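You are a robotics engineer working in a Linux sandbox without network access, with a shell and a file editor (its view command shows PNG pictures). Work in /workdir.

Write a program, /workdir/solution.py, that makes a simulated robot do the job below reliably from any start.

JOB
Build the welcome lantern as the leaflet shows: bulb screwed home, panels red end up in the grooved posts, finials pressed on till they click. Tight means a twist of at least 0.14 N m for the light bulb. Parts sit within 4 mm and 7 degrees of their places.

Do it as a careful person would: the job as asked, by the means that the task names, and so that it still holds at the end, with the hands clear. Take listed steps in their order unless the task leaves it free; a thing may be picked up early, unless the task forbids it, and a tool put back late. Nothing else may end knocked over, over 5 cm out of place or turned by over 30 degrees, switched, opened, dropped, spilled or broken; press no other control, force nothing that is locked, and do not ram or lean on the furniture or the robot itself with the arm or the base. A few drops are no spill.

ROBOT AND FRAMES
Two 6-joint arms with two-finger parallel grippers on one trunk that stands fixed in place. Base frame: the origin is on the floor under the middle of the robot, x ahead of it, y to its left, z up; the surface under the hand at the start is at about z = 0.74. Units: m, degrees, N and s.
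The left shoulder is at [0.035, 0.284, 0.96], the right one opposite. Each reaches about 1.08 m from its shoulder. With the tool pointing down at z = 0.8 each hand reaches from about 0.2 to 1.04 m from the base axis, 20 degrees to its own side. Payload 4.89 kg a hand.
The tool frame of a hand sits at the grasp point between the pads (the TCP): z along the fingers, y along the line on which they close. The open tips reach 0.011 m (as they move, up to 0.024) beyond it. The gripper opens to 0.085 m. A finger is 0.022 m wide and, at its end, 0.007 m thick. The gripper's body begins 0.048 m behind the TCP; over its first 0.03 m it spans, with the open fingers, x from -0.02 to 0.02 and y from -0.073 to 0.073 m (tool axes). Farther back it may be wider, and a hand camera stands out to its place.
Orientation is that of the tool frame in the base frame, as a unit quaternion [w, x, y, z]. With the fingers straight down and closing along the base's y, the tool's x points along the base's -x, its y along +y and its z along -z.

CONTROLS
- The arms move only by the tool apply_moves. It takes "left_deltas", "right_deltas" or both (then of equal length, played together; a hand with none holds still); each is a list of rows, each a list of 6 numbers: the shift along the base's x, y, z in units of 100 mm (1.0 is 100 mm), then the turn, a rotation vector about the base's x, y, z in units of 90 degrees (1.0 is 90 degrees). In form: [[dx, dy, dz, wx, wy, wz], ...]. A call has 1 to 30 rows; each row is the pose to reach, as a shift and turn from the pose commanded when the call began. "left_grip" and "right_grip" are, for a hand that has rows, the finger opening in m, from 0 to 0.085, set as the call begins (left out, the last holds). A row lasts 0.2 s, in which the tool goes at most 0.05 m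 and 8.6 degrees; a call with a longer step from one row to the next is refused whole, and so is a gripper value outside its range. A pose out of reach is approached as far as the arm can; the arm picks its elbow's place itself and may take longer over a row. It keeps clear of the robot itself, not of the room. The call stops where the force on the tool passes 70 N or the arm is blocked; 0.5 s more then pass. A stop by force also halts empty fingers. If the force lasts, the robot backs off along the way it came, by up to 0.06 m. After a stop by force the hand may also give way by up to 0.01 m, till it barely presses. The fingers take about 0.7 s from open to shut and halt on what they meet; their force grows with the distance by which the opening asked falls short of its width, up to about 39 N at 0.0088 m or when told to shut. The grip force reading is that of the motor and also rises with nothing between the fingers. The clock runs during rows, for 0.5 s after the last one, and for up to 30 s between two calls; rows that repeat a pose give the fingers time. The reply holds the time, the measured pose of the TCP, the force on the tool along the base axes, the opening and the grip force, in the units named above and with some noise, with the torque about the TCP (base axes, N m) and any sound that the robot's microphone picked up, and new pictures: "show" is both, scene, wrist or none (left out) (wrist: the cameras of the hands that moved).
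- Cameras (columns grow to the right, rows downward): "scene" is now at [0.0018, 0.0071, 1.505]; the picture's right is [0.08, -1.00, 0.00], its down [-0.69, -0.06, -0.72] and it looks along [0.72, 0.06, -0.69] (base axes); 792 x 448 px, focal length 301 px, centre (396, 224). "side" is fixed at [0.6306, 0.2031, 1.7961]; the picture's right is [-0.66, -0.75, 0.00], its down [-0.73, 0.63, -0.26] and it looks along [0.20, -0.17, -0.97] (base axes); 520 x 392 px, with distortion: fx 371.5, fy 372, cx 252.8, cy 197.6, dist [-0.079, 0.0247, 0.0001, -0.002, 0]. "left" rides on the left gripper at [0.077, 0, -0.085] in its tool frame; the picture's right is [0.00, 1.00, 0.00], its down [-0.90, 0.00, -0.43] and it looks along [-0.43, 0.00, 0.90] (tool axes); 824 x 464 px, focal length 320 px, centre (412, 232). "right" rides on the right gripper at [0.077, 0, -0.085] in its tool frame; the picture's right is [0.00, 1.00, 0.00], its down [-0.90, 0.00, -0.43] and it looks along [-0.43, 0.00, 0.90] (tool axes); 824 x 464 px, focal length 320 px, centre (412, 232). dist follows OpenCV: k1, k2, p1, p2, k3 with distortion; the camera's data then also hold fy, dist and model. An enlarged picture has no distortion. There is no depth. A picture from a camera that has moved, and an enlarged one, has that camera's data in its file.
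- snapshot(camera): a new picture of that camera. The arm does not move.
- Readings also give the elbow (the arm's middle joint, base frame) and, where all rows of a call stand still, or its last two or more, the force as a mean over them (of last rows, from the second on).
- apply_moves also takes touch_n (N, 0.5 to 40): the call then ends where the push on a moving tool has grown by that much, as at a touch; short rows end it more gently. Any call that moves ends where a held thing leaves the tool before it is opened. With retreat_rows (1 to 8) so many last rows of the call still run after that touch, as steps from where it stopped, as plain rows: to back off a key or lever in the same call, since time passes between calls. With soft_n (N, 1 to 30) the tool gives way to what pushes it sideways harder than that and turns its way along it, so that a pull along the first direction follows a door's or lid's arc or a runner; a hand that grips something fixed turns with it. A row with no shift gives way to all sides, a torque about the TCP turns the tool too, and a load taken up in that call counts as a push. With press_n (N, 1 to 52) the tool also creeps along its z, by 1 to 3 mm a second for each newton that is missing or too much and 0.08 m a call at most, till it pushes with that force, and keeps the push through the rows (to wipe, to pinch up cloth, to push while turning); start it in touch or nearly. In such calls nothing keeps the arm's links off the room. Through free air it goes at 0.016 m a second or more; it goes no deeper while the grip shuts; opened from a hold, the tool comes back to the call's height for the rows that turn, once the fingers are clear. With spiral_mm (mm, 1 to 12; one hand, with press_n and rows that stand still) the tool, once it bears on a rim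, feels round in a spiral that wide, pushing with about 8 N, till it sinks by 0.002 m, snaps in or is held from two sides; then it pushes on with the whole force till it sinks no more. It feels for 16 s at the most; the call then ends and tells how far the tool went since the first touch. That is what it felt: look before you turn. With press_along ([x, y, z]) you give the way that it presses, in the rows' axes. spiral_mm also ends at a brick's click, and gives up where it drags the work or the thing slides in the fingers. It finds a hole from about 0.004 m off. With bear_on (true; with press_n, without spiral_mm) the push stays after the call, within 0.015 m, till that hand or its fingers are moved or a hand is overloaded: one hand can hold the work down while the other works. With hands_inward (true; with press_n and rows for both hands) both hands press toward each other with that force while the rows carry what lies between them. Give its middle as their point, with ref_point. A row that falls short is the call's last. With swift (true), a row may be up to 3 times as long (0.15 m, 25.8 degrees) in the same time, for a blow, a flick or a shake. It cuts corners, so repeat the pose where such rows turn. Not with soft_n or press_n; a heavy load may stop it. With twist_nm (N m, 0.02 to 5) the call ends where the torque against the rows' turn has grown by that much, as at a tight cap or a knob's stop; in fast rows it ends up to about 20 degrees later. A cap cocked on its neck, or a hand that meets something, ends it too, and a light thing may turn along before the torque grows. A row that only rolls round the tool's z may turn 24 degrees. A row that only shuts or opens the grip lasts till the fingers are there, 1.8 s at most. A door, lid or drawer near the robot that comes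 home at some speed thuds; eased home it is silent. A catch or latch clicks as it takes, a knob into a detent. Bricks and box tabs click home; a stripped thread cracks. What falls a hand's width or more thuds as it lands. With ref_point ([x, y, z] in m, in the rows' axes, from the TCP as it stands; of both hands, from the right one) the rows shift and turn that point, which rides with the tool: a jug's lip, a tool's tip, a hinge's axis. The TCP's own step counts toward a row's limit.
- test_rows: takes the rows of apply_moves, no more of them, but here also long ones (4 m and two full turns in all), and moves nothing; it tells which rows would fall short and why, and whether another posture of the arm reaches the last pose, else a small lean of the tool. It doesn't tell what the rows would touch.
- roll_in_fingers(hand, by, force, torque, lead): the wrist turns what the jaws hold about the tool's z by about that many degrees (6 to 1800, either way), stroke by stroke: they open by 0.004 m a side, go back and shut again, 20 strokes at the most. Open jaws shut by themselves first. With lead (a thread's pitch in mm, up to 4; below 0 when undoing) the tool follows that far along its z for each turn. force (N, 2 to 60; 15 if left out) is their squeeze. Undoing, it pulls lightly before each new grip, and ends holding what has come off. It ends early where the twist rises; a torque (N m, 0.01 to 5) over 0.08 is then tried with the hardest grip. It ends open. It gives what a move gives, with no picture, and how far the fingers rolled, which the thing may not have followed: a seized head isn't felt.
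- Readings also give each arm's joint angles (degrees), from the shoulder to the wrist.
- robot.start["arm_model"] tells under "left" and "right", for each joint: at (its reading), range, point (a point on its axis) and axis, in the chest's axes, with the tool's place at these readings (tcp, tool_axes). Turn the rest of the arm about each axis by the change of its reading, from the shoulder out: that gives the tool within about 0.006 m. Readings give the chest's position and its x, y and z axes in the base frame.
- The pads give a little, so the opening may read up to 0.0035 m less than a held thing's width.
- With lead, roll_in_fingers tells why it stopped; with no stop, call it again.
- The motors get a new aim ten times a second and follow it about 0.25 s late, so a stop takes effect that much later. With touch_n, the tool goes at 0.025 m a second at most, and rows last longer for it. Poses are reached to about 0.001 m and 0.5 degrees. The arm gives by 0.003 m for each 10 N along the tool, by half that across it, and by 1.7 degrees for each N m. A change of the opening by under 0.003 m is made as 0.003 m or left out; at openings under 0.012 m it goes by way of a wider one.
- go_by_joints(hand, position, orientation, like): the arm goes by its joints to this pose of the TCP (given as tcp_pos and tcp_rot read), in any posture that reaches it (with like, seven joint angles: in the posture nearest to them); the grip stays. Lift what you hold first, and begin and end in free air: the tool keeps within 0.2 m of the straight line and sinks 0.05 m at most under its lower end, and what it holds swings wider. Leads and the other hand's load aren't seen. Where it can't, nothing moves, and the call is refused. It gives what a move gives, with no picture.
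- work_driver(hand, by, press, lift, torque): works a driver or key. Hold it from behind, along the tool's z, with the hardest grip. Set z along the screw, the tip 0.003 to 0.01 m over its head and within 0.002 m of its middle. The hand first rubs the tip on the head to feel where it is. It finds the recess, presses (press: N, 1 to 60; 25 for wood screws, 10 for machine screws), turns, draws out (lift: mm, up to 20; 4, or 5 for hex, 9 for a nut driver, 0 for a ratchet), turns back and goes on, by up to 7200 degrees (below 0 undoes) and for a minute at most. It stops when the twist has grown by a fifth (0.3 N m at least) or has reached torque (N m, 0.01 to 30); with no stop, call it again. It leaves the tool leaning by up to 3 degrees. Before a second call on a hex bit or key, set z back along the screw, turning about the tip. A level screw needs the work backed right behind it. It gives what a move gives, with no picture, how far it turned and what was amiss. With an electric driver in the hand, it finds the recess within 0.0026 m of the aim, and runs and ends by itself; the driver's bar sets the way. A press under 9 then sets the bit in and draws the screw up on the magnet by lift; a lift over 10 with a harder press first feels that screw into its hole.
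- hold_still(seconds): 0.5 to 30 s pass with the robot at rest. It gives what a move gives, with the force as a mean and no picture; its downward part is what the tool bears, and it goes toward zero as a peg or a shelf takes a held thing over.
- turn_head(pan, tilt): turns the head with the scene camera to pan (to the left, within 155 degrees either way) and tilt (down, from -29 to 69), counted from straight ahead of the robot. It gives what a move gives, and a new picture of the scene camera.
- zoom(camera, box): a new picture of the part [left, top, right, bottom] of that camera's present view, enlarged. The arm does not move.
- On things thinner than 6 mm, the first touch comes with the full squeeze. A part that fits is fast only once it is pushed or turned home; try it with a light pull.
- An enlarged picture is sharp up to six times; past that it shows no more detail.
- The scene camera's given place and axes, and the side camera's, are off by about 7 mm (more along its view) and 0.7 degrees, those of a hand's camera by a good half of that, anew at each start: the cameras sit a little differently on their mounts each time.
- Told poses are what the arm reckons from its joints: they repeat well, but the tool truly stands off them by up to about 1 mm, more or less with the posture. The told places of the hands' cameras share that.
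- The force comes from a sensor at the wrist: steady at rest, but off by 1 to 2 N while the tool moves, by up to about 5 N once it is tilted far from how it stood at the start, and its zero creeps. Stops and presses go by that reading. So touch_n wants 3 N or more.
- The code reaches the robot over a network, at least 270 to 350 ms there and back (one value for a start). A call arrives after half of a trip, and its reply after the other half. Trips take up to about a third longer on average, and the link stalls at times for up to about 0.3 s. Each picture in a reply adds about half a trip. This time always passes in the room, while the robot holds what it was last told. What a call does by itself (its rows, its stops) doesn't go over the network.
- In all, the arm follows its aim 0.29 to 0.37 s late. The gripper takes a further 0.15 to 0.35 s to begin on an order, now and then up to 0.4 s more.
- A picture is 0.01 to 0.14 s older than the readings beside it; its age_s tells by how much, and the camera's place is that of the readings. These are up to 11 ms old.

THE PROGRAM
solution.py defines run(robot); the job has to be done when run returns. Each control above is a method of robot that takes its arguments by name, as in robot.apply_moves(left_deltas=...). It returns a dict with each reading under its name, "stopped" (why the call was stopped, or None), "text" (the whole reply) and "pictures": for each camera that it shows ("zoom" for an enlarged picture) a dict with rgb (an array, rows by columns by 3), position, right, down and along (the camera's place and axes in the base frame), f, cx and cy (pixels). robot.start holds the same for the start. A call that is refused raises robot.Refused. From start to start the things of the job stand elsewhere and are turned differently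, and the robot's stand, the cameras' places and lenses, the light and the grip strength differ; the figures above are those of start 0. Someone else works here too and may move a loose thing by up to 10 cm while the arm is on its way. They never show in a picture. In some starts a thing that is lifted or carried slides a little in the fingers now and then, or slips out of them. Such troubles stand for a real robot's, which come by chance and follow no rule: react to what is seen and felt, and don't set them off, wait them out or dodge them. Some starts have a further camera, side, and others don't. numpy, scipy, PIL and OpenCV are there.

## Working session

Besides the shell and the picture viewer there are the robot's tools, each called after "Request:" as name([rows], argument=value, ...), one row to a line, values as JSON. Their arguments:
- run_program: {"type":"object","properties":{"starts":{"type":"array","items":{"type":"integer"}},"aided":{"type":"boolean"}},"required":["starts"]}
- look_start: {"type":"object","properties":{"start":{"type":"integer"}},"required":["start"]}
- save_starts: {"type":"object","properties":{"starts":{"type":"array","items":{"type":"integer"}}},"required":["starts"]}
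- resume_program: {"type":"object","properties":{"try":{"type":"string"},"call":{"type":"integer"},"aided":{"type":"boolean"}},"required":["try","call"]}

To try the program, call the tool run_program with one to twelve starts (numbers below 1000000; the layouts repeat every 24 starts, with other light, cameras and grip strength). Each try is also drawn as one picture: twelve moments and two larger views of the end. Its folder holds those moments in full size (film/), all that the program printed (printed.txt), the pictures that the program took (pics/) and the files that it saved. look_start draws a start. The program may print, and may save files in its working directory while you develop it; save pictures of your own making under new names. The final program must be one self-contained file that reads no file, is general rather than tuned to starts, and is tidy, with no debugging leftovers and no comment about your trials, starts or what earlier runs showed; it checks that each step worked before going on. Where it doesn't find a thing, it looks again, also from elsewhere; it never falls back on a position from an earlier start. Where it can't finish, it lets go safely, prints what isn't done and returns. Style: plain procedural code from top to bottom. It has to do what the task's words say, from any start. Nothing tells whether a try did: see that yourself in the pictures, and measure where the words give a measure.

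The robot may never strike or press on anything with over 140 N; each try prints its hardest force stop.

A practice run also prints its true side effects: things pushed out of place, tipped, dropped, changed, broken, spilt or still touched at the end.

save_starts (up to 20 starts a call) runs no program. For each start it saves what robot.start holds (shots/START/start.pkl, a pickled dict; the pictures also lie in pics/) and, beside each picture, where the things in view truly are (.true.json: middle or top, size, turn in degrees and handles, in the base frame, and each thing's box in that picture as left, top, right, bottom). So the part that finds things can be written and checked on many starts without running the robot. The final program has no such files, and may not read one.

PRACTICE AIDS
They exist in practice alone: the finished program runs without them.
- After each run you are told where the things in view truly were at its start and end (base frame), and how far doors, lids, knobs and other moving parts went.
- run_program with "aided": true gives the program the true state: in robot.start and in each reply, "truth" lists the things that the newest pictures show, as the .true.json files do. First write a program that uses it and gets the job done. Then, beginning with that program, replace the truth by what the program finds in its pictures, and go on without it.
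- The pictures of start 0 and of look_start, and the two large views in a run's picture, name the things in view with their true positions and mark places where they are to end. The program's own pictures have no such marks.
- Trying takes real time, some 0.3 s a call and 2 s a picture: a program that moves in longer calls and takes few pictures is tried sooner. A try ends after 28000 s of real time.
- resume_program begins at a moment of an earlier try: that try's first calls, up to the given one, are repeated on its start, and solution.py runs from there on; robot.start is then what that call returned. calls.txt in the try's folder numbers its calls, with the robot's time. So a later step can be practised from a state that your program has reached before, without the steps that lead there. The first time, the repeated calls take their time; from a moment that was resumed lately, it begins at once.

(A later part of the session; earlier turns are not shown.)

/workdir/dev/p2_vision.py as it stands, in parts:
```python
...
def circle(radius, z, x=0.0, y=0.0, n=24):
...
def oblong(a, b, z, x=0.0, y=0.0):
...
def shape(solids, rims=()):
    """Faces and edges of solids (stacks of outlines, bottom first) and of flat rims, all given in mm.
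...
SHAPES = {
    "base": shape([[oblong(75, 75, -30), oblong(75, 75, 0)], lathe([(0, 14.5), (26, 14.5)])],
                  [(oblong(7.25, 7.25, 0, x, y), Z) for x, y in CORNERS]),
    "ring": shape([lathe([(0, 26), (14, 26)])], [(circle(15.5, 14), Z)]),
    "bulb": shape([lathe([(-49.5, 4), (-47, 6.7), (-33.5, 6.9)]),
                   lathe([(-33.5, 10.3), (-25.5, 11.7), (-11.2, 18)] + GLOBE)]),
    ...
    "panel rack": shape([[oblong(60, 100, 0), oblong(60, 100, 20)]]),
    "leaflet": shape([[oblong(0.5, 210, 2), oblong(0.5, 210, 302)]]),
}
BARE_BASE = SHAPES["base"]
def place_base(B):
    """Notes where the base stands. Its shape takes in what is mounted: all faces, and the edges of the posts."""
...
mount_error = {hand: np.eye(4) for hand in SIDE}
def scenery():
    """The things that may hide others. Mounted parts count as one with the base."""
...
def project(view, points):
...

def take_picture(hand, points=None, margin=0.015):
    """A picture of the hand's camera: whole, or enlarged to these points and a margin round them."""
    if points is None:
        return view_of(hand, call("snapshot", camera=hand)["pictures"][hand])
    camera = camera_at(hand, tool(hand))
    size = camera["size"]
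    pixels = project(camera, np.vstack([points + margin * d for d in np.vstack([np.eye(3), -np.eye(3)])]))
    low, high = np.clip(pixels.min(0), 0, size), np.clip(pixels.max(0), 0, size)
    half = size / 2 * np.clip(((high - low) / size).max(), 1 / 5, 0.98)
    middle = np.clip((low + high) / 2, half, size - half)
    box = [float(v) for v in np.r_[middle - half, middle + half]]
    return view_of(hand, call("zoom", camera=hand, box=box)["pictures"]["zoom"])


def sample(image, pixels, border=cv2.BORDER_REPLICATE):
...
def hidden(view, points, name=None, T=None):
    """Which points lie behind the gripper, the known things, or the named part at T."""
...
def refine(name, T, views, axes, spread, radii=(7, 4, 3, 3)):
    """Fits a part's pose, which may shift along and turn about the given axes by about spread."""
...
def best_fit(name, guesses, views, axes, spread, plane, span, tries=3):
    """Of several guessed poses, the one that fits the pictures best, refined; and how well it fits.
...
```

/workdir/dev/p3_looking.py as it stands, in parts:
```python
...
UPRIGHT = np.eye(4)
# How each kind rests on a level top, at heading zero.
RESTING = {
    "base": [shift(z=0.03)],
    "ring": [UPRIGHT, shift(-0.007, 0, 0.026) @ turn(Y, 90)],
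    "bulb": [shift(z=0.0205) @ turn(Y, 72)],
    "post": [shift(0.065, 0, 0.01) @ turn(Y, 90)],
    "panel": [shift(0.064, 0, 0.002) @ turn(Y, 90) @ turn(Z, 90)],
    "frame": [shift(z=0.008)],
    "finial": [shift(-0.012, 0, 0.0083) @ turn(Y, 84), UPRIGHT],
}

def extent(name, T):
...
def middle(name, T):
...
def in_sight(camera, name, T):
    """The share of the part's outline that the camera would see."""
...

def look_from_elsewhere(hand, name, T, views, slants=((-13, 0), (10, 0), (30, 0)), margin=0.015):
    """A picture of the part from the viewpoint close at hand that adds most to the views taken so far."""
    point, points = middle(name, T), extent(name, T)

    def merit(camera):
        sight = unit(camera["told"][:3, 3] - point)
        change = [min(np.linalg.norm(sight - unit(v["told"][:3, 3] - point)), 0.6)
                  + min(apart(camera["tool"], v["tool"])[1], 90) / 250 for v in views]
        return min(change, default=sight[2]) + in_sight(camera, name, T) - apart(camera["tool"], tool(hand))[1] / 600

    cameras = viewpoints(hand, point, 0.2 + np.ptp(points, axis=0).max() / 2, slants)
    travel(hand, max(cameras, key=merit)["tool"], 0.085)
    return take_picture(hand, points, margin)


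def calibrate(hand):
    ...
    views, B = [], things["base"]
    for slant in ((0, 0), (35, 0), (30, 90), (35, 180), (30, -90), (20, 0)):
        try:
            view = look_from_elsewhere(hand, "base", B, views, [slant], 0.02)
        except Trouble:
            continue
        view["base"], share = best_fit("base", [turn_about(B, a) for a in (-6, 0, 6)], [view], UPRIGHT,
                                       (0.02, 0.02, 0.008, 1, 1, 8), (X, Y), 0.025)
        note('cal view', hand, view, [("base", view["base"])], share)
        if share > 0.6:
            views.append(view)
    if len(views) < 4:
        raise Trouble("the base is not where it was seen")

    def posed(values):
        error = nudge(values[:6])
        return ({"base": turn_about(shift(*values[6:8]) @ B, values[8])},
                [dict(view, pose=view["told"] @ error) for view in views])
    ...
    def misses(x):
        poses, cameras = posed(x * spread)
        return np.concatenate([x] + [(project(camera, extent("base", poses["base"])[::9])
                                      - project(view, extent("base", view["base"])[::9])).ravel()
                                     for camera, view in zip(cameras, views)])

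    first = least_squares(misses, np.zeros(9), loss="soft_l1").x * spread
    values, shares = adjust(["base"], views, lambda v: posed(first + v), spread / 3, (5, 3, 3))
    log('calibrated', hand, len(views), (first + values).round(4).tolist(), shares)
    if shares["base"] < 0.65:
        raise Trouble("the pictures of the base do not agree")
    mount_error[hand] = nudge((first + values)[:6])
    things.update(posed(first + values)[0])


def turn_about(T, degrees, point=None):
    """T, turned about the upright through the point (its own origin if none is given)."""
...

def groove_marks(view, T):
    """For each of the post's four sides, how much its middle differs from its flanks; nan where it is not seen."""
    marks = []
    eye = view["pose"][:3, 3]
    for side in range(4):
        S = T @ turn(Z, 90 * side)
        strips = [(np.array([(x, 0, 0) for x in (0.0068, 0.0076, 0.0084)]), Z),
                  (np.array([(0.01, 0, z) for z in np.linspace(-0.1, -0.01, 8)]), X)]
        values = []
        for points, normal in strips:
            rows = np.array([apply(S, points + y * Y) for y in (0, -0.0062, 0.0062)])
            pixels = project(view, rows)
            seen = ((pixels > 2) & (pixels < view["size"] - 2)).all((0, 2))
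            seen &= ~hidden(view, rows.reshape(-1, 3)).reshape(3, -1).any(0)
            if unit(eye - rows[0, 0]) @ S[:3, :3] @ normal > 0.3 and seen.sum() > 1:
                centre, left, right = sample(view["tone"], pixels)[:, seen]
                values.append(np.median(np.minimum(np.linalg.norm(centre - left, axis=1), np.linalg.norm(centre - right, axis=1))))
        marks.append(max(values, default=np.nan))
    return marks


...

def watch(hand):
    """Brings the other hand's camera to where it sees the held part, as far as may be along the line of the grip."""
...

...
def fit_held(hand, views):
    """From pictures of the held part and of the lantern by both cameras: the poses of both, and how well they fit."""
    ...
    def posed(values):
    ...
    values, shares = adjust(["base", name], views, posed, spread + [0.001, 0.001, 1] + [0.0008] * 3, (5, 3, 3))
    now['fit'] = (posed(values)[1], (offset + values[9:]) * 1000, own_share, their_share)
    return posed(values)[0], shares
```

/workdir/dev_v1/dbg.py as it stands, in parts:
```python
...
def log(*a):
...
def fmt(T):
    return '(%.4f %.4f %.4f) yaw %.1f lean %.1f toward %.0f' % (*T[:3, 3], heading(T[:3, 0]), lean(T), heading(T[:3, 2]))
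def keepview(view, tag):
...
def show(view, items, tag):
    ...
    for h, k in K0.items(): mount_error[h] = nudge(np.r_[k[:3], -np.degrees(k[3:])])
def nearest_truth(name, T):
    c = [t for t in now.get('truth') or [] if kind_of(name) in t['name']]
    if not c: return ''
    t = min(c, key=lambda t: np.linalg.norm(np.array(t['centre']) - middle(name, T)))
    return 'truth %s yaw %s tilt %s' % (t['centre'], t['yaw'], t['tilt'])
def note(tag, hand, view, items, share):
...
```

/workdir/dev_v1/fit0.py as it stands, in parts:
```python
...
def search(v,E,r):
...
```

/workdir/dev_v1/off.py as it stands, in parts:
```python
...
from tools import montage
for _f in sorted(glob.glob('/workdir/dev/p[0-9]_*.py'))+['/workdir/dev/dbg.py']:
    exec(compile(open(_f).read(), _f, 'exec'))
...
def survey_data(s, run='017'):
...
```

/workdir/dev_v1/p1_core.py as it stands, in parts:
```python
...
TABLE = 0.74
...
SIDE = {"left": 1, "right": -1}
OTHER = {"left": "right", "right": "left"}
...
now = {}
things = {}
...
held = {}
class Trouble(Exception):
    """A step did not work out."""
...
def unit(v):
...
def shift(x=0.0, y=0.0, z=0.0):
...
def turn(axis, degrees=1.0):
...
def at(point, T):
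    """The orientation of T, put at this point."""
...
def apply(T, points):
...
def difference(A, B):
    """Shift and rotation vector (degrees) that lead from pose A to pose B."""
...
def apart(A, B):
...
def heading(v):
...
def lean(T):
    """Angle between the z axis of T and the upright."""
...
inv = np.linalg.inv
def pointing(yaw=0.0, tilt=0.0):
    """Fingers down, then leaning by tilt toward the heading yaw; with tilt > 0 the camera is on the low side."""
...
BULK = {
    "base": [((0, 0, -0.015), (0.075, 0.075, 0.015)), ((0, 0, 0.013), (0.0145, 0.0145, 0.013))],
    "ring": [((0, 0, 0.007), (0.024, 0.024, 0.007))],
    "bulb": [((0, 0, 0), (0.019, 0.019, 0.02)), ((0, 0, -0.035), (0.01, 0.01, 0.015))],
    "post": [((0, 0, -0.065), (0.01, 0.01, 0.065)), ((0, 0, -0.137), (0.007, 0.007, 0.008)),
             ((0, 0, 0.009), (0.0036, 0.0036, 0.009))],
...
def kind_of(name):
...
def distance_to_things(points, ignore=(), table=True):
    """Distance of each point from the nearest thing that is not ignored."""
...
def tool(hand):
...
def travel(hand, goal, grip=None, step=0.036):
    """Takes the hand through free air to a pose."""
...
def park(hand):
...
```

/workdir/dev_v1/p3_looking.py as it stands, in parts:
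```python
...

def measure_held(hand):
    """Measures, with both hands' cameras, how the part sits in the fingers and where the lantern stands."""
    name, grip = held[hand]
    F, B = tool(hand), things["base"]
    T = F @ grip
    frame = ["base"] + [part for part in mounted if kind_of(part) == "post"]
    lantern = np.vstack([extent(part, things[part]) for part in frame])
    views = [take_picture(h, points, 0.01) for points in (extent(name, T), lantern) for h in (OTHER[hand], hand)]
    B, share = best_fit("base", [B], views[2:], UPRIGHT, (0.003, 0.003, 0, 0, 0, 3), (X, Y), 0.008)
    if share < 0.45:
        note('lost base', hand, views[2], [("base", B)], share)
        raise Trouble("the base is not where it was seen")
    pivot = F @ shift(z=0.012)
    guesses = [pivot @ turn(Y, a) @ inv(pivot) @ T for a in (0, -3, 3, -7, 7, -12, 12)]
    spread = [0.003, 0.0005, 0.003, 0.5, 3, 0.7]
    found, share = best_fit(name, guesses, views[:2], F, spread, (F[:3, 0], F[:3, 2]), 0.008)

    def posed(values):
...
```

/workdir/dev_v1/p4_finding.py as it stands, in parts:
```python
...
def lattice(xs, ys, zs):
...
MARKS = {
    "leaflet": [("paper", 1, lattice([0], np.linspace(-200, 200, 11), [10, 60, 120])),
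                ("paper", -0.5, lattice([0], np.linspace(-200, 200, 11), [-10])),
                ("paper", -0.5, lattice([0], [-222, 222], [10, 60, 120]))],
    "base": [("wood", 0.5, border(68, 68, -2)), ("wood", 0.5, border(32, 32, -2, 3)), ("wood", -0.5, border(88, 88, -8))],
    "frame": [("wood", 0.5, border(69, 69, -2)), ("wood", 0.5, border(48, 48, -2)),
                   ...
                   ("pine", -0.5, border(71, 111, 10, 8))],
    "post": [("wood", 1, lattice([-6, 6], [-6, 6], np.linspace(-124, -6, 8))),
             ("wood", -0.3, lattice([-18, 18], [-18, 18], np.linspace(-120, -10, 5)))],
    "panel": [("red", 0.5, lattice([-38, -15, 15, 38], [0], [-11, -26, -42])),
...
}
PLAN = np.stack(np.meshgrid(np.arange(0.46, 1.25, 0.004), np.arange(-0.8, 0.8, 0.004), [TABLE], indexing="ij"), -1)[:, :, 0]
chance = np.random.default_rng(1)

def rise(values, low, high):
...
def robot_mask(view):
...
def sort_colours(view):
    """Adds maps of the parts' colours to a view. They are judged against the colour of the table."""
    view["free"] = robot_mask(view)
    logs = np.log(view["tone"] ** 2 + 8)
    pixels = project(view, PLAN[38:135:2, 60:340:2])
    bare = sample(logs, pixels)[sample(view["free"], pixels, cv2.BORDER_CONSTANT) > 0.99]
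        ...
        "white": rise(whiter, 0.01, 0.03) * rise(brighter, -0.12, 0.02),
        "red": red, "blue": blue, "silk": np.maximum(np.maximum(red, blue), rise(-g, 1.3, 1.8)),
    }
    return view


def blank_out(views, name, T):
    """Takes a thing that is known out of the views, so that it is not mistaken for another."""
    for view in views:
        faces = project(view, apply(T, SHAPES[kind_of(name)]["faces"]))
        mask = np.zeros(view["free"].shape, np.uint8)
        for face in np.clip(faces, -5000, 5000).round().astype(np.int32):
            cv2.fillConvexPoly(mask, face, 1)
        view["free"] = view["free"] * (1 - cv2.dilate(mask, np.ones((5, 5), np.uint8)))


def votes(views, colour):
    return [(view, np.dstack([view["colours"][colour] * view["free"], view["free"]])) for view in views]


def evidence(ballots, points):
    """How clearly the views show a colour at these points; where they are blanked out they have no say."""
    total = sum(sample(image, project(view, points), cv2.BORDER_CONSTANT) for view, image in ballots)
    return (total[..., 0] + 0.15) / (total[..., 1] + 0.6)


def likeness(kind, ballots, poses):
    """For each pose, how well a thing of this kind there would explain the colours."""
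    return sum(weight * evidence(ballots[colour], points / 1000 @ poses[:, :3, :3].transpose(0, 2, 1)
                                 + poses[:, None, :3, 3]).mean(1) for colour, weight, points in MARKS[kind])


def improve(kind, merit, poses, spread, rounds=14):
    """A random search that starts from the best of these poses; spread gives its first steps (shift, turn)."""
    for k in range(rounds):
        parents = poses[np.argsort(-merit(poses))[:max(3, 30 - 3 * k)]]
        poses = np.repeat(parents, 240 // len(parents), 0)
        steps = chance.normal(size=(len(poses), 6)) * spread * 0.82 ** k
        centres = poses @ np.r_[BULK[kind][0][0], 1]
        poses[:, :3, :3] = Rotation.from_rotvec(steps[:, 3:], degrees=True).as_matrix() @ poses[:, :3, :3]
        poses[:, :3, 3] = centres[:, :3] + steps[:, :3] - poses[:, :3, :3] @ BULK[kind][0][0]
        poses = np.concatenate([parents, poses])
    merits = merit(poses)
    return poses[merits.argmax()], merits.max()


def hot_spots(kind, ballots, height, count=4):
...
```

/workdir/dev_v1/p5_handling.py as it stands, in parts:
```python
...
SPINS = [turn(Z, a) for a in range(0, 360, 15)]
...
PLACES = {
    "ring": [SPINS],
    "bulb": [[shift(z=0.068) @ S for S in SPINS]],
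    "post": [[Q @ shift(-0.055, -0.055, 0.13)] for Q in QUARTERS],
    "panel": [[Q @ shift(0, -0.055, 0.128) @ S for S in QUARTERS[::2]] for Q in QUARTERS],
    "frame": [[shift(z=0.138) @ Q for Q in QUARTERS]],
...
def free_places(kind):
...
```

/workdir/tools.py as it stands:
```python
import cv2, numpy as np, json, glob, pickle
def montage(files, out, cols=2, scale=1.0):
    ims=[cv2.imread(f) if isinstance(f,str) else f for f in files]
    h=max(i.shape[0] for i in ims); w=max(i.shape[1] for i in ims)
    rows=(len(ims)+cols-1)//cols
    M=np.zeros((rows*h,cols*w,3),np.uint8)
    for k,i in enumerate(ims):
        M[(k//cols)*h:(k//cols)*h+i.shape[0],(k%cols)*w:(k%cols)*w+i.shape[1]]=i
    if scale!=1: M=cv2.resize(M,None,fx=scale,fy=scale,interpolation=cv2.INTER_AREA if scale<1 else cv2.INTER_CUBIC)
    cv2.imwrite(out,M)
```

```bash
cd /workdir && python3 - <<'E'
import re
# ---------------- p4
s=open('dev/p4_finding.py').read()
s=s[:s.index('def blank_out(')]
s=s.replace('''    "post": [("wood", 1, lattice([-6, 6], [-6, 6], np.linspace(-124, -6, 8))),
''','''    "post": [("wood", 0.8, lattice([-6, 6], [-6, 6], np.linspace(-124, -6, 8))),
             ("pine", 0.3, np.vstack([lattice([-4, 4], [-4, 4], [-139]), lattice([0], [0], [7, 12])])),
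''')
s=s.replace('''PLAN = np.stack(''','''# The colours that each kind shows somewhere.
OWN_COLOURS = {"base": "wood", "frame": "wood", "post": "wood pine", "panel": "wood red blue silk", "ring": "brass pine",
               "finial": "brass pine", "bulb": "white", "post rack": "wood pine", "panel rack": "wood pine",
               "spacer": "wood pine", "leaflet": "wood pine brass white red blue silk"}
PLAN = np.stack(''')
s=s.replace('''    view["free"] = robot_mask(view)
    logs''','''    view["free"] = robot_mask(view)
    view["claimed"] = {}
    logs''')
s=s.replace('''        "red": red, "blue": blue, "silk": np.maximum(np.maximum(red, blue), rise(-g, 1.3, 1.8)),
    }
''','''        "red": red, "blue": blue, "silk": np.maximum(np.maximum(red, blue), rise(-g, 1.3, 1.8)),
    }
    view["colours"] = {colour: image * view["free"] for colour, image in view["colours"].items()}
''')
s+='''def blank_out(views, name, T):
    """Notes where a known thing covers the views, and which colours it accounts for there."""
    kind = kind_of(name)
    for view in views:
        faces = project(view, apply(T, (BARE_BASE if kind == "base" else SHAPES[kind])["faces"]))
        mask = np.zeros(view["free"].shape, np.uint8)
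        for face in np.clip(faces, -5000, 5000).round().astype(np.int32):
            cv2.fillConvexPoly(mask, face, 1)
        mask = cv2.dilate(mask, np.ones((5, 5), np.uint8))
        view["free"] = view["free"] * (1 - mask)
        view["claimed"].update({colour: mask | view["claimed"].get(colour, 0) for colour in OWN_COLOURS[kind].split()})


def votes(views, colour):
    """For each view, where it shows the colour unaccounted for, and where it has a say at all."""
    shown = [view["colours"][colour] * (1 - view["claimed"].get(colour, 0)) for view in views]
    return [(view, np.dstack([image, np.maximum(image, view["free"])])) for view, image in zip(views, shown)]


def evidence(ballots, points):
    """How clearly the views show a colour at these points."""
    total = sum(sample(image, project(view, points), cv2.BORDER_CONSTANT) for view, image in ballots)
    return (total[..., 0] + 0.15) / (total[..., 1] + 0.6)


def placed(poses, points):
    return points @ poses[:, :3, :3].transpose(0, 2, 1) + poses[:, None, :3, 3]


def likeness(kind, views):
    """A function that tells, for poses, how well a thing of this kind there would explain the colours."""
    ballots = {colour: votes(views, colour) for colour, _, _ in MARKS[kind]}
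    return lambda poses: sum(weight * evidence(ballots[colour], placed(poses, points / 1000)).mean(1)
                             for colour, weight, points in MARKS[kind])


def improve(kind, merit, poses, spread, rounds=14):
    """A random search that starts from the best of these poses; spread gives its first steps (shift, turn)."""
    centre = np.array(BULK[kind][0][0])
    for k in range(rounds):
        parents = poses[np.argsort(-merit(poses))[:max(3, 30 - 3 * k)]]
        poses = np.repeat(parents, 240 // len(parents), 0)
        steps = chance.normal(size=(len(poses), 6)) * spread * 0.82 ** k
        centres = placed(poses, centre[None])[:, 0] + steps[:, :3]
        poses[:, :3, :3] = Rotation.from_rotvec(steps[:, 3:], degrees=True).as_matrix() @ poses[:, :3, :3]
        poses[:, :3, 3] = centres - poses[:, :3, :3] @ centre
        poses = np.concatenate([parents, poses])
    merits = merit(poses)
    return poses[merits.argmax()], merits.max()


def hot_spots(kind, views, heights, count):
    """The points over the table, at one of these heights, where the kind's main colour is densest."""
    size = np.median(BULK[kind][0][1])
    ballots = votes(views, MARKS[kind][0][0])
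    density = np.array([cv2.GaussianBlur(evidence(ballots, PLAN + h * Z) * now["table top"], (0, 0), size * 150)
                        for h in heights])
    spots = []
    for _ in range(count):
        level, row, column = np.unravel_index(density.argmax(), density.shape)
        spots.append(PLAN[row, column] + heights[level] * Z)
        density[:, np.linalg.norm(PLAN - PLAN[row, column], axis=2) < size + 0.03] = 0
    return spots


def seats(kind):
    """The poses in which the racks and the lantern may hold a part."""
    poses = [things["base"] @ T for _, T in free_places(kind)] if kind in PLACES and now.get("turn") == kind else []
    if kind == "post":
        poses += [things["post rack"] @ shift(0, y, 0.152) for y in (-0.1, -0.05, 0, 0.05, 0.1)]
    if kind == "panel":
        poses += [things["panel rack"] @ shift(0, y, 0.133) for y in (-0.075, -0.025, 0.025, 0.075)]
    return poses


def find(name, views, anyhow):
    """The likeliest pose of a thing, and its merit: in a seat, resting on the table or, with anyhow, in any way."""
    kind = kind_of(name)
    size, colours = np.median(BULK[kind][0][1]), likeness(kind, views)
    body = np.vstack([points for _, weight, points in MARKS[kind] if weight > 0])[::2] / 1000

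    def merit(poses):
        if not anyhow:
            return colours(poses)
        return colours(poses) - rise(-distance_to_things(placed(poses, body), ["spacer"]), 0.001, 0.006).mean(1)

    level = np.array([size / 4 + 0.003] * 2 + [0, 0, 0, 8])
    found = [(T, merit(T[None])[0] + 0.05) for T in seats(kind)]
    for rest in RESTING[kind]:
        for spot in hot_spots(kind, views, [apply(rest, MARKS[kind][0][2][0] / 1000)[2]], 4):
            found.append(improve(kind, merit, np.array([shift(*spot[:2], TABLE) @ S @ rest for S in SPINS]), level))
    if anyhow:
        for spot in hot_spots(kind, views, np.arange(0.01, 0.2, 0.012), 3):
            poses = np.tile(UPRIGHT, (600, 1, 1))
            poses[:, :3, :3] = Rotation.random(600, random_state=chance).as_matrix()
            poses = at(spot - poses[:, :3, :3] @ body[:len(MARKS[kind][0][2]) // 2].mean(0), poses)
            T, value = improve(kind, merit, poses, np.array([size / 6 + 0.006] * 3 + [12] * 3), 18)
            found.append((T, value - 0.04))
    return max(found, key=lambda f: f[1])


def find_table(views):
    """Finds the table's top and the line of its front edge."""
    top = (evidence(votes(views, "table"), PLAN) > 0.4).astype(np.uint8)
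    labels, stats = cv2.connectedComponentsWithStats(cv2.morphologyEx(top, cv2.MORPH_OPEN, np.ones((3, 3))))[1:3]
    top = labels == 1 + stats[1:, cv2.CC_STAT_AREA].argmax()
    front = PLAN[top.argmax(0), np.arange(top.shape[1])][75:325]
    x, slope = least_squares(lambda v: v[0] + v[1] * front[:, 1] - front[:, 0], [np.median(front[:, 0]), 0],
                             loss="cauchy", f_scale=0.004).x
    now["table"] = shift(x - 0.002, 0, TABLE) @ turn(Z, -np.degrees(np.arctan(slope)))
    hull = cv2.convexHull(np.argwhere(top)[:, ::-1].astype(np.int32))
    now["table top"] = cv2.fillConvexPoly(np.zeros(top.shape, np.float32), hull, 1)


def enter(views, name, T):
    things[name] = T
    blank_out(views, name, T)


def locate(views, anyhow=()):
    """Finds in the views all the things that are not known. Those named in anyhow may lie in any way."""
    views = [sort_colours(dict(view, pose=view["told"] @ mount_error[view["hand"]])) for view in views]
    if "leaflet" not in things:
        find_table(views)
    for name, T in things.items():
        blank_out(views, name, T)
    for name in [name for name in NAMES if name not in things]:
        if name in things:
            continue
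        kind = kind_of(name)
        T, merit = find(name, views, name in anyhow)
        if kind in ("base", "frame", "post rack", "panel rack") or name in anyhow:
            tilt = 4 * (min(abs(lean(T) - lean(rest)) for rest in RESTING[kind] + [UPRIGHT]) > 0.01)
            sights = [dict(view, around=scenery()) for view in views]
            T, share = max((refine(name, U, sights, UPRIGHT, (0.004, 0.004, tilt / 1000, tilt, tilt, 4), (5, 4, 3, 3))
                            for U in lookalikes(name, T, tilt > 0)), key=lambda fit: fit[1])
            log('  edge share', name, round(share, 2)) #D
        log('  found', name, fmt(T), 'merit %.2f' % merit, nearest_truth(name, T, views)) #D
        if merit < 0.36:
            raise Trouble(f"the {kind} is not to be seen")
        if kind.endswith("rack"):
            things[name], part = T, kind_of(name[:-4])
            poses = np.array(seats(part))
            for k, index in enumerate(np.argsort(-likeness(part, views)(poses))[:4]):
                enter(views, f"{part} {k + 1}", poses[index])
                log('  seat', part, fmt(poses[index]), nearest_truth(part, poses[index], views)) #D
        enter(views, name, T)
        if kind == "frame" and "spacer" not in things:
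            things["spacer"] = at((*T[:2, 3], TABLE), T)
        if kind == "leaflet":
            now["table top"] *= apply(inv(T), PLAN)[..., 0] < 0


def look_round(again):
    """Pictures of the whole table from both hands; when it is done again, from somewhat other places."""
    views = []
    for hand, side in SIDE.items():
        park(OTHER[hand])
        for x, y, z, yaw, tilt, roll in LOOKOUTS:
            spot = np.array([x, y * side, z]) + again * chance.uniform((-0.05, -0.06, -0.03), (0, 0.06, 0))
            travel(hand, at(spot, pointing(yaw * side, tilt) @ turn(Z, roll * side)), 0.085)
            views.append(take_picture(hand))
            keepview(views[-1], 'survey') #D
            views[-1]['truth'] = now.get('truth') #D
        park(hand)
    return views
'''
s=s.replace('''chance = np.random''','''# Places of the left tool from which its camera sees the table: x, y, z, yaw, tilt, roll. The right ones mirror them.
LOOKOUTS = [(0.7, 0.42, 1.15, 0, 0, 0), (0.92, 0.26, 1.09, -10, 22, 140), (0.72, 0.1, 1.15, 0, 0, 0)]
NAMES = ["leaflet", "base", "frame", "panel rack", "post rack", "ring"] + [
    f"{kind} {k}" for kind in ("panel", "post", "finial") for k in (1, 2, 3, 4)] + ["bulb"]
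chance = np.random''')
open('dev/p4_finding.py','w').write(s)

s=open('dev/p2_vision.py').read()
s=s.replace('''    "leaflet": shape(''','''    "spacer": shape([[oblong(70, 70, 0), oblong(70, 70, 1)]]),
    "leaflet": shape(''')
s=s.replace('''def take_picture(hand, points=None, margin=0.015):''','''def take_picture(hand, points=None, margin=0.012):''')
s=s.replace('''    size = camera["size"]
''','''    size, margin = camera["size"], max(margin, 0.036 - np.ptp(points, axis=0).max() / 2)
''')
open('dev/p2_vision.py','w').write(s)

# ---------------- p3
s=open('dev/p3_looking.py').read()
s=s.replace('''    "frame": [shift(z=0.008)],
    "finial": [shift(-0.012, 0, 0.0083) @ turn(Y, 84), UPRIGHT],
''','''    "frame": [shift(z=0.008), shift(z=0.022)],
    "finial": [shift(-0.012, 0, 0.0083) @ turn(Y, 84), UPRIGHT],
    "post rack": [UPRIGHT],
    "panel rack": [UPRIGHT],
    "leaflet": [turn(Y, 29)],
''')
s=s.replace("        note('cal view', hand, view, [(\"base\", view[\"base\"])], share)\n","        log('  cal view', hand, round(share, 2)) #D\n")
s=s.replace("(first + values).round(4).tolist(), shares)\n","(first + values).round(4).tolist(), shares) #D\n")
old=s[s.index('def groove_marks('):s.index('def watch(')]
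new='''def lookalikes(name, T, askew=False):
    """Poses that differ from T in ways that the colours hardly tell: a post's ends, and its roll if it lies askew."""
    if kind_of(name) != "post" or lean(T) < 30:
        return [T]
    over = shift(z=-0.065) @ turn(X, 180) @ shift(z=0.065)
    return [T @ U @ turn(Z, a) for U in (UPRIGHT, over) for a in ((0, 18, 36, 54, 72) if askew else (0,))]


def groove_marks(view, name, T):
    """For each of the post's four sides, how much darker its middle is than its flanks; nan where it is not seen."""
    marks = np.full(4, np.nan)
    view = dict(view, around=dict(view["around"], **{name: T}))
    for side in range(4):
        S = T @ turn(Z, 90 * side)
        rows = np.array([[apply(S, (0.01, y, z)) for z in np.linspace(-0.105, -0.008, 16)]
                         for y in (-0.0063, 0.0063, -0.0018, -0.0006, 0.0006, 0.0018)])
        pixels = project(view, rows)
        seen = ((pixels > 2) & (pixels < view["size"] - 2)).all((0, 2))
        seen &= ~hidden(view, rows.reshape(-1, 3)).reshape(6, -1).any(0)
        sight = unit(view["pose"][:3, 3] - rows[0, 8]) @ S[:3, :3]
        if sight[0] > max(0.2, 0.5 * abs(sight[1])) and seen.sum() > 3:
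            tones = np.log(sample(view["tone"], pixels).sum(2)[:, seen])
            marks[side] = np.median(tones[:2].min(0) - tones[2:], axis=1).max()
    return marks


def read_grooves(name, views):
    """Turns the post's frame so that its x and y axes point out of the grooves. Tells whether that is clear."""
    marks = np.array([groove_marks(view, name, things[name]) for view in views])
    said = np.nan_to_num(np.clip((marks - 0.11) / 0.1, -1, 1)).sum(0)
    x, y = said[0] - said[2], said[1] - said[3]
    log('      grooves', marks.round(2).tolist(), round(x, 2), round(y, 2)) #D
    things[name] = things[name] @ turn(Z, heading(np.sign([x, y]) + 1e-9) - 45) if x and y else things[name]
    return min(abs(x), abs(y)) > 0.6


def examine(name, views):
    """Measures a loose part anew. In a first view it is sought more widely; later ones are taken together."""
    kind, T = kind_of(name), things[name]
    if len(views) == 1:
        guesses = [turn_about(U, a, middle(name, T)) for U in lookalikes(name, T) for a in (0, -5, 5)]
        if kind in ("finial", "bulb"):
            guesses += [turn_about(T, a, middle(name, T)) for a in range(12, 360, 12)]
            if middle(name, T)[2] < TABLE + 0.025:
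                spot = shift(*middle(name, T)[:2], TABLE)
                guesses += [spot @ turn(Z, a) @ R for R in RESTING[kind] for a in range(0, 360 if lean(R) else 1, 12)]
        T, share = best_fit(name, guesses, views, UPRIGHT, (0.004, 0.004, 0, 0, 0, 6), (X, Y), 0.012)
    else:
        close = refine(name, T, views, UPRIGHT, (0.002, 0.002, 0.001, 2, 2, 4))
        loose = refine(name, T, views, UPRIGHT, (0.004, 0.004, 0.004, 12, 12, 12), (18, 12, 8, 5, 3, 3))
        T, share = loose if loose[1] > close[1] + 0.02 else close
        share = min(share, refine(name, T, views[-1:], UPRIGHT, [0.0005] * 3 + [0] * 3, (3,))[1])
    note('examine ' + name, views[-1]['hand'], views[-1], [(name, T)], share) #D
    if share < 0.42:
        del things[name]
        raise Trouble(f"the {kind} is not where it was seen")
    things[name] = T


def inspect(hand, name):
    """Looks at a loose part from above and from aside, and at a post till its grooves are clear."""
    park(OTHER[hand])
    views = []
    for slants in [STEEP] + [STEEP + SLANTED] * 3:
        views.append(look_from_elsewhere(hand, name, things[name], views, slants))
        examine(name, views)
        if len(views) > 1 and (kind_of(name) != "post" or read_grooves(name, views)):
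            return views
    raise Trouble("the grooves of a post cannot be made out")


'''
s=s.replace(old,new)
s=s.replace('''def look_from_elsewhere(hand, name, T, views, slants=((-13, 0), (10, 0), (30, 0)), margin=0.015):''','''def look_from_elsewhere(hand, name, T, views, slants=STEEP, margin=0.015):''')
s=s.replace('''# How each kind rests''','''STEEP, SLANTED = ((-13, 0), (10, 0)), ((25, 0), (38, 0))
# How each kind rests''')
s=s.replace('''        return min(change, default=sight[2]) + in_sight(camera, name, T) - apart(camera["tool"], tool(hand))[1] / 600
''','''        sides = min(*abs(sight @ T[:3, :2]), 0.5) if kind_of(name) == "post" and views else 0
        return (min(change, default=sight[2]) + 2 * sides + in_sight(camera, name, T)
                - apart(camera["tool"], tool(hand))[1] / 600)
''')
s=s.replace('''    now['fit'] = (posed(values)[1], (offset + values[9:]) * 1000, own_share, their_share)
''','''    now['fit'] = (posed(values)[1], (offset + values[9:]) * 1000, own_share, their_share) #D
''')
s+='''

def measure_held(hand):
    """Measures, with both hands' cameras, how the part sits in the fingers and where the lantern stands."""
    name, grip = held[hand]
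    lantern = np.vstack([extent(part, things[part]) for part in ["base", *mounted]])
    views = [take_picture(h, points) for points in (extent(name, tool(hand) @ grip), lantern) for h in (OTHER[hand], hand)]
    poses, shares = fit_held(hand, views)
    for camera in now['fit'][0][1:]: show(dict(camera, around=dict(camera['around'], **poses)), poses.items(), 'held ' + name) #D
    note('held ' + name, OTHER[hand], now['fit'][0][0], [(n, poses[n]) for n in (name, 'base')], shares[name]) #D
    d, w = difference(grip, inv(tool(hand)) @ poses[name]); log('    in-hand', (d * 1000).round(1), w.round(1), 'base', (difference(things['base'], poses['base'])[0] * 1000).round(1)[:2], 'cam', now['fit'][1].round(1), 'share %.2f' % shares['base']) #D
    if shares["base"] < 0.45:
        raise Trouble("the base is not where it was seen")
    place_base(poses["base"])
    if shares[name] > 0.45:
        held[hand] = (name, inv(tool(hand)) @ poses[name])
'''
open('dev/p3_looking.py','w').write(s)

s=open('dev/dbg.py').read()
s=s.replace('''def nearest_truth(name, T):
    c = [t for t in now.get('truth') or [] if kind_of(name) in t['name']]
    if not c: return ''
    t = min(c, key=lambda t: np.linalg.norm(np.array(t['centre']) - middle(name, T)))
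    return 'truth %s yaw %s tilt %s' % (t['centre'], t['yaw'], t['tilt'])''','''def nearest_truth(name, T, views=None):
    c = [t for t in (sum((v.get('truth') or [] for v in views), []) if views else now.get('truth') or []) if t['name'].endswith(kind_of(name))]
    if not c: return ''
    m = apply(T, {'post': (0, 0, -.064), 'bulb': (0, 0, -.0145), 'base': (0, 0, -.002)}.get(kind_of(name), BULK[kind_of(name)][0][0]))
    t = min(c, key=lambda t: np.linalg.norm(np.array(t['centre']) - m))
    return 'err %s yaw %s tilt %s' % (((m - t['centre']) * 1000).round().astype(int), int(t['yaw']), t['tilt'])''')
s=s.replace("return '(%.4f %.4f %.4f) yaw %.1f lean %.1f toward %.0f'","return '(%.3f %.3f %.3f) yaw %.0f lean %.0f>%.0f'")
open('dev/dbg.py','w').write(s)
E
cat > dev/t5.py <<'E'
exec(open('/workdir/dev/off.py').read())
import time
ims=[]
for s in map(int,sys.argv[1:]):
    t0=time.time(); L=[]; log=lambda *a: L.append(' '.join(map(str,a)))
    vs,tr=survey_data(s); things.clear(); locate(vs)
    import re
    print(s,*[l.split()[1][:3]+(re.search(r'merit 0(\S+)',l).group(1) if 'merit' in l else '')+('/%d'%np.linalg.norm(list(map(int,re.search(r'err \[(.*?)\]',l).group(1).split()))) if 'err' in l else '') for l in L if 'edge' not in l],'%.0fs'%(time.time()-t0))
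E
python3 dev/t5.py $(seq 24 35)
```

```text
24 lea.57 bas.87/1 fra.86/3 pan.74 pan/0 pan/0 pan/1 pan/6 pos.67 pos/2 pos/2 pos/2 pos/2 rin.46/535 fin.84/3 fin.83/4 fin.79/4 fin.74/79 bul.66/8 4s
25 lea.62 bas.88/2 fra.86/2 pan.71 pan/4 pan/3 pan/3 pan/6 pos.73 pos/1 pos/1 pos/1 pos/0 rin.88/5 fin.84/5 fin.82/4 fin.83/4 fin.80/6 bul.77/7 4s
26 lea.57 bas.87/3 fra.86/4 pan.74 pan/2 pan/2 pan/2 pan/7 pos.73 pos/4 pos/4 pos/4 pos/4 rin.87/3 fin.84/3 fin.84/3 fin.79/4 fin.84/3 bul.69/4 4s
27 lea.59 bas.85/5 fra.86/4 pan.69 pan/4 pan/1 pan/4 pan/4 pos.66 pos/5 pos/4 pos/5 pos/5 rin.47/308 fin.75/2 fin.70/144 fin.69/3 fin.70/1 bul.76/5 4s
28 lea.57 bas.86/3 fra.86/14 pan.67 pan/4 pan/4 pan/4 pan/4 pos.69 pos/3 pos/3 pos/3 pos/3 rin.53/24 fin.81/5 fin.80/3 fin.80/3 fin.72/3 bul.66/2 4s
29 lea.49 bas.86/3 fra.86/4 pan.74 pan/2 pan/2 pan/2 pan/6 pos.70 pos/1 pos/2 pos/2 pos/3 rin.47/365 fin.80/3 fin.79/4 fin.79/6 fin.78/4 bul.61/6 4s
30 lea.56 bas.83/4 fra.87/14 pan.61 pan/1 pan/5 pan/1 pan/0 pos.68 pos/5 pos/5 pos/4 pos/5 rin.46/377 fin.79/5 fin.78/4 fin.68/141 fin.65/135 bul.74/7 4s
31 lea.57 bas.87/3 fra.86/2 pan.71 pan/5 pan/5 pan/6 pan/4 pos.71 pos/3 pos/3 pos/3 pos/3 rin.45/441 fin.76/3 fin.69/48 fin.77/6 fin.67/69 bul.74/2 4s
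32 lea.51 bas.76/13 fra.78/14 pan.52 pan/6 pan/4 pan/4 pan/11 pos.58 pos/8 pos/10 pos/11 pos/14 rin.47/347 fin.79/10 fin.45/364 fin.48/414 fin.45/395 bul.58/11 4s
33 lea.54 bas.86/2 fra.84/15 pan.72 pan/3 pan/3 pan/3 pan/4 pos.65 pos/7 pos/7 pos/7 pos/7 rin.69/9 fin.78/7 fin.73/9 fin.68/5 fin.67/7 bul.67/7 4s
34 lea.50 bas.86/1 fra.87/1 pan.69 pan/2 pan/2 pan/2 pan/4 pos.67 pos/2 pos/3 pos/2 pos/2 rin.45/347 fin.86/3 fin.83/3 fin.83/3 fin.82/7 bul.63/5 4s
35 lea.55 bas.87/1 fra.86/1 pan.73 pan/2 pan/2 pan/2 pan/4 pos.70 pos/4 pos/4 pos/4 pos/3 rin.46/332 fin.82/3 fin.84/2 fin.68/166 fin.71/190 bul.73/9 4s
```

```bash
cd /workdir && python3 - <<'E'
s=open('dev/p4_finding.py').read()
old=s[s.index('def votes('):s.index('def evidence(')]
new='''def votes(views, colour):
    """For each view, where it shows the colour unaccounted for, and where it has a say at all."""
    ballots = []
    for view in views:
        image = view["colours"][colour]
        before = rise(image, 0.75, 1) * (1 - view["free"]) * (1 - view["claimed"].get(colour, 0))
        ballots.append((view, np.dstack([image * view["free"] + before, view["free"] + before])))
    return ballots


'''
s=s.replace(old,new)
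s=s.replace('''    for rest in RESTING[kind]:
        for spot in hot_spots(kind, views, [apply(rest, MARKS[kind][0][2][0] / 1000)[2]], 4):
            found.append(improve(kind, merit, np.array([shift(*spot[:2], TABLE) @ S @ rest for S in SPINS]), level))
''','''    for rank, rest in enumerate(RESTING[kind]):
        for spot in hot_spots(kind, views, [apply(rest, MARKS[kind][0][2][0] / 1000)[2]], 4):
            T, value = improve(kind, merit, np.array([shift(*spot[:2], TABLE) @ S @ rest for S in SPINS]), level)
            found.append((T, value - 0.03 * rank))
''')
open('dev/p4_finding.py','w').write(s)
s=open('dev/p3_looking.py').read()
s=s.replace('"frame": [shift(z=0.008), shift(z=0.022)]','"frame": [shift(z=0.022), shift(z=0.008)]')
s=s.replace('# How each kind rests on a level top, at heading zero.','# How each kind rests on the table, at heading zero; the usual way comes first (the frame lies on a spacer).')
open('dev/p3_looking.py','w').write(s)
E
python3 dev/t5.py $(seq 24 35) | sed 's/ pan\/[0-9]*//g; s/ pos\/[0-9]*//g'
```

```text
24 lea.57 bas.87/1 fra.86/3 pan.74 pos.67 rin.63/4 fin.81/3 fin.81/1 fin.80/4 fin.79/4 bul.66/8 4s
25 lea.62 bas.88/2 fra.86/2 pan.71 pos.73 rin.88/5 fin.81/2 fin.81/5 fin.80/4 fin.80/6 bul.77/7 4s
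26 lea.57 bas.87/3 fra.86/4 pan.74 pos.73 rin.87/3 fin.84/3 fin.83/1 fin.81/2 fin.77/2 bul.69/4 4s
27 lea.59 bas.85/5 fra.86/4 pan.69 pos.66 rin.85/1 fin.77/2 fin.75/1 fin.70/1 fin.69/3 bul.76/5 4s
28 lea.57 bas.86/3 fra.86/3 pan.67 pos.69 rin.85/1 fin.81/5 fin.78/2 fin.77/3 fin.69/3 bul.66/2 4s
29 lea.49 bas.86/3 fra.86/4 pan.74 pos.70 rin.46/8 fin.80/4 fin.79/4 fin.79/4 fin.78/4 bul.61/6 4s
30 lea.56 bas.83/4 fra.84/14 pan.61 pos.68 rin.87/1 fin.77/6 fin.76/4 fin.75/2 fin.70/2 bul.75/6 4s
31 lea.57 bas.87/3 fra.86/2 pan.71 pos.71 rin.85/2 fin.80/7 fin.76/2 fin.75/5 fin.73/4 bul.74/2 4s
32 lea.51 bas.76/13 fra.77/6 pan.52 pos.58 rin.56/10 fin.76/10 fin.69/9 fin.55/10 fin.51/9 bul.58/11 4s
33 lea.54 bas.86/2 fra.83/4 pan.72 pos.65 rin.69/9 fin.77/4 fin.70/6 fin.66/3 fin.65/4 bul.67/7 4s
34 lea.50 bas.86/1 fra.87/1 pan.69 pos.67 rin.78/4 fin.83/3 fin.82/1 fin.81/1 fin.80/2 bul.63/4 4s
35 lea.55 bas.87/1 fra.86/1 pan.73 pos.70 rin.89/1 fin.84/2 fin.82/3 fin.78/3 fin.51/341 bul.73/9 4s
```

```bash
cd /workdir && cat > /tmp/t.py <<'E'
exec(open('/workdir/dev/off.py').read())
log=lambda *a:None
vs,tr=survey_data(35); locate(vs); print(things['finial 4'][:3,3]); del things['finial 4']
vs=[sort_colours(v) for v in vs]
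for n,T in things.items(): blank_out(vs,n,T)
print(np.round(hot_spots('finial',vs,[.008],6),3))
ims=[]
for v,b in votes(vs,'brass'):
    im=v['rgb'][...,::-1]*(.4+.6*b[...,1:]); im[b[...,0]>.4]=(0,0,255); im=im.astype(np.uint8).copy()
    cv2.circle(im,tuple(project(v,np.array([1.006,-.302,.749])).astype(int).tolist()),16,(0,255,0),1); ims.append(im)
montage(ims,'pics/m.png',3,.75)
E
python3 /tmp/t.py
```

```text
[0.87377781 0.32839004 0.7483    ]
[[ 0.872  0.348  0.748]
 [ 0.84   0.212  0.748]
 [ 0.804  0.196  0.748]
 [ 0.696 -0.14   0.748]
 [ 0.82  -0.072  0.748]
 [ 0.896  0.392  0.748]]
```

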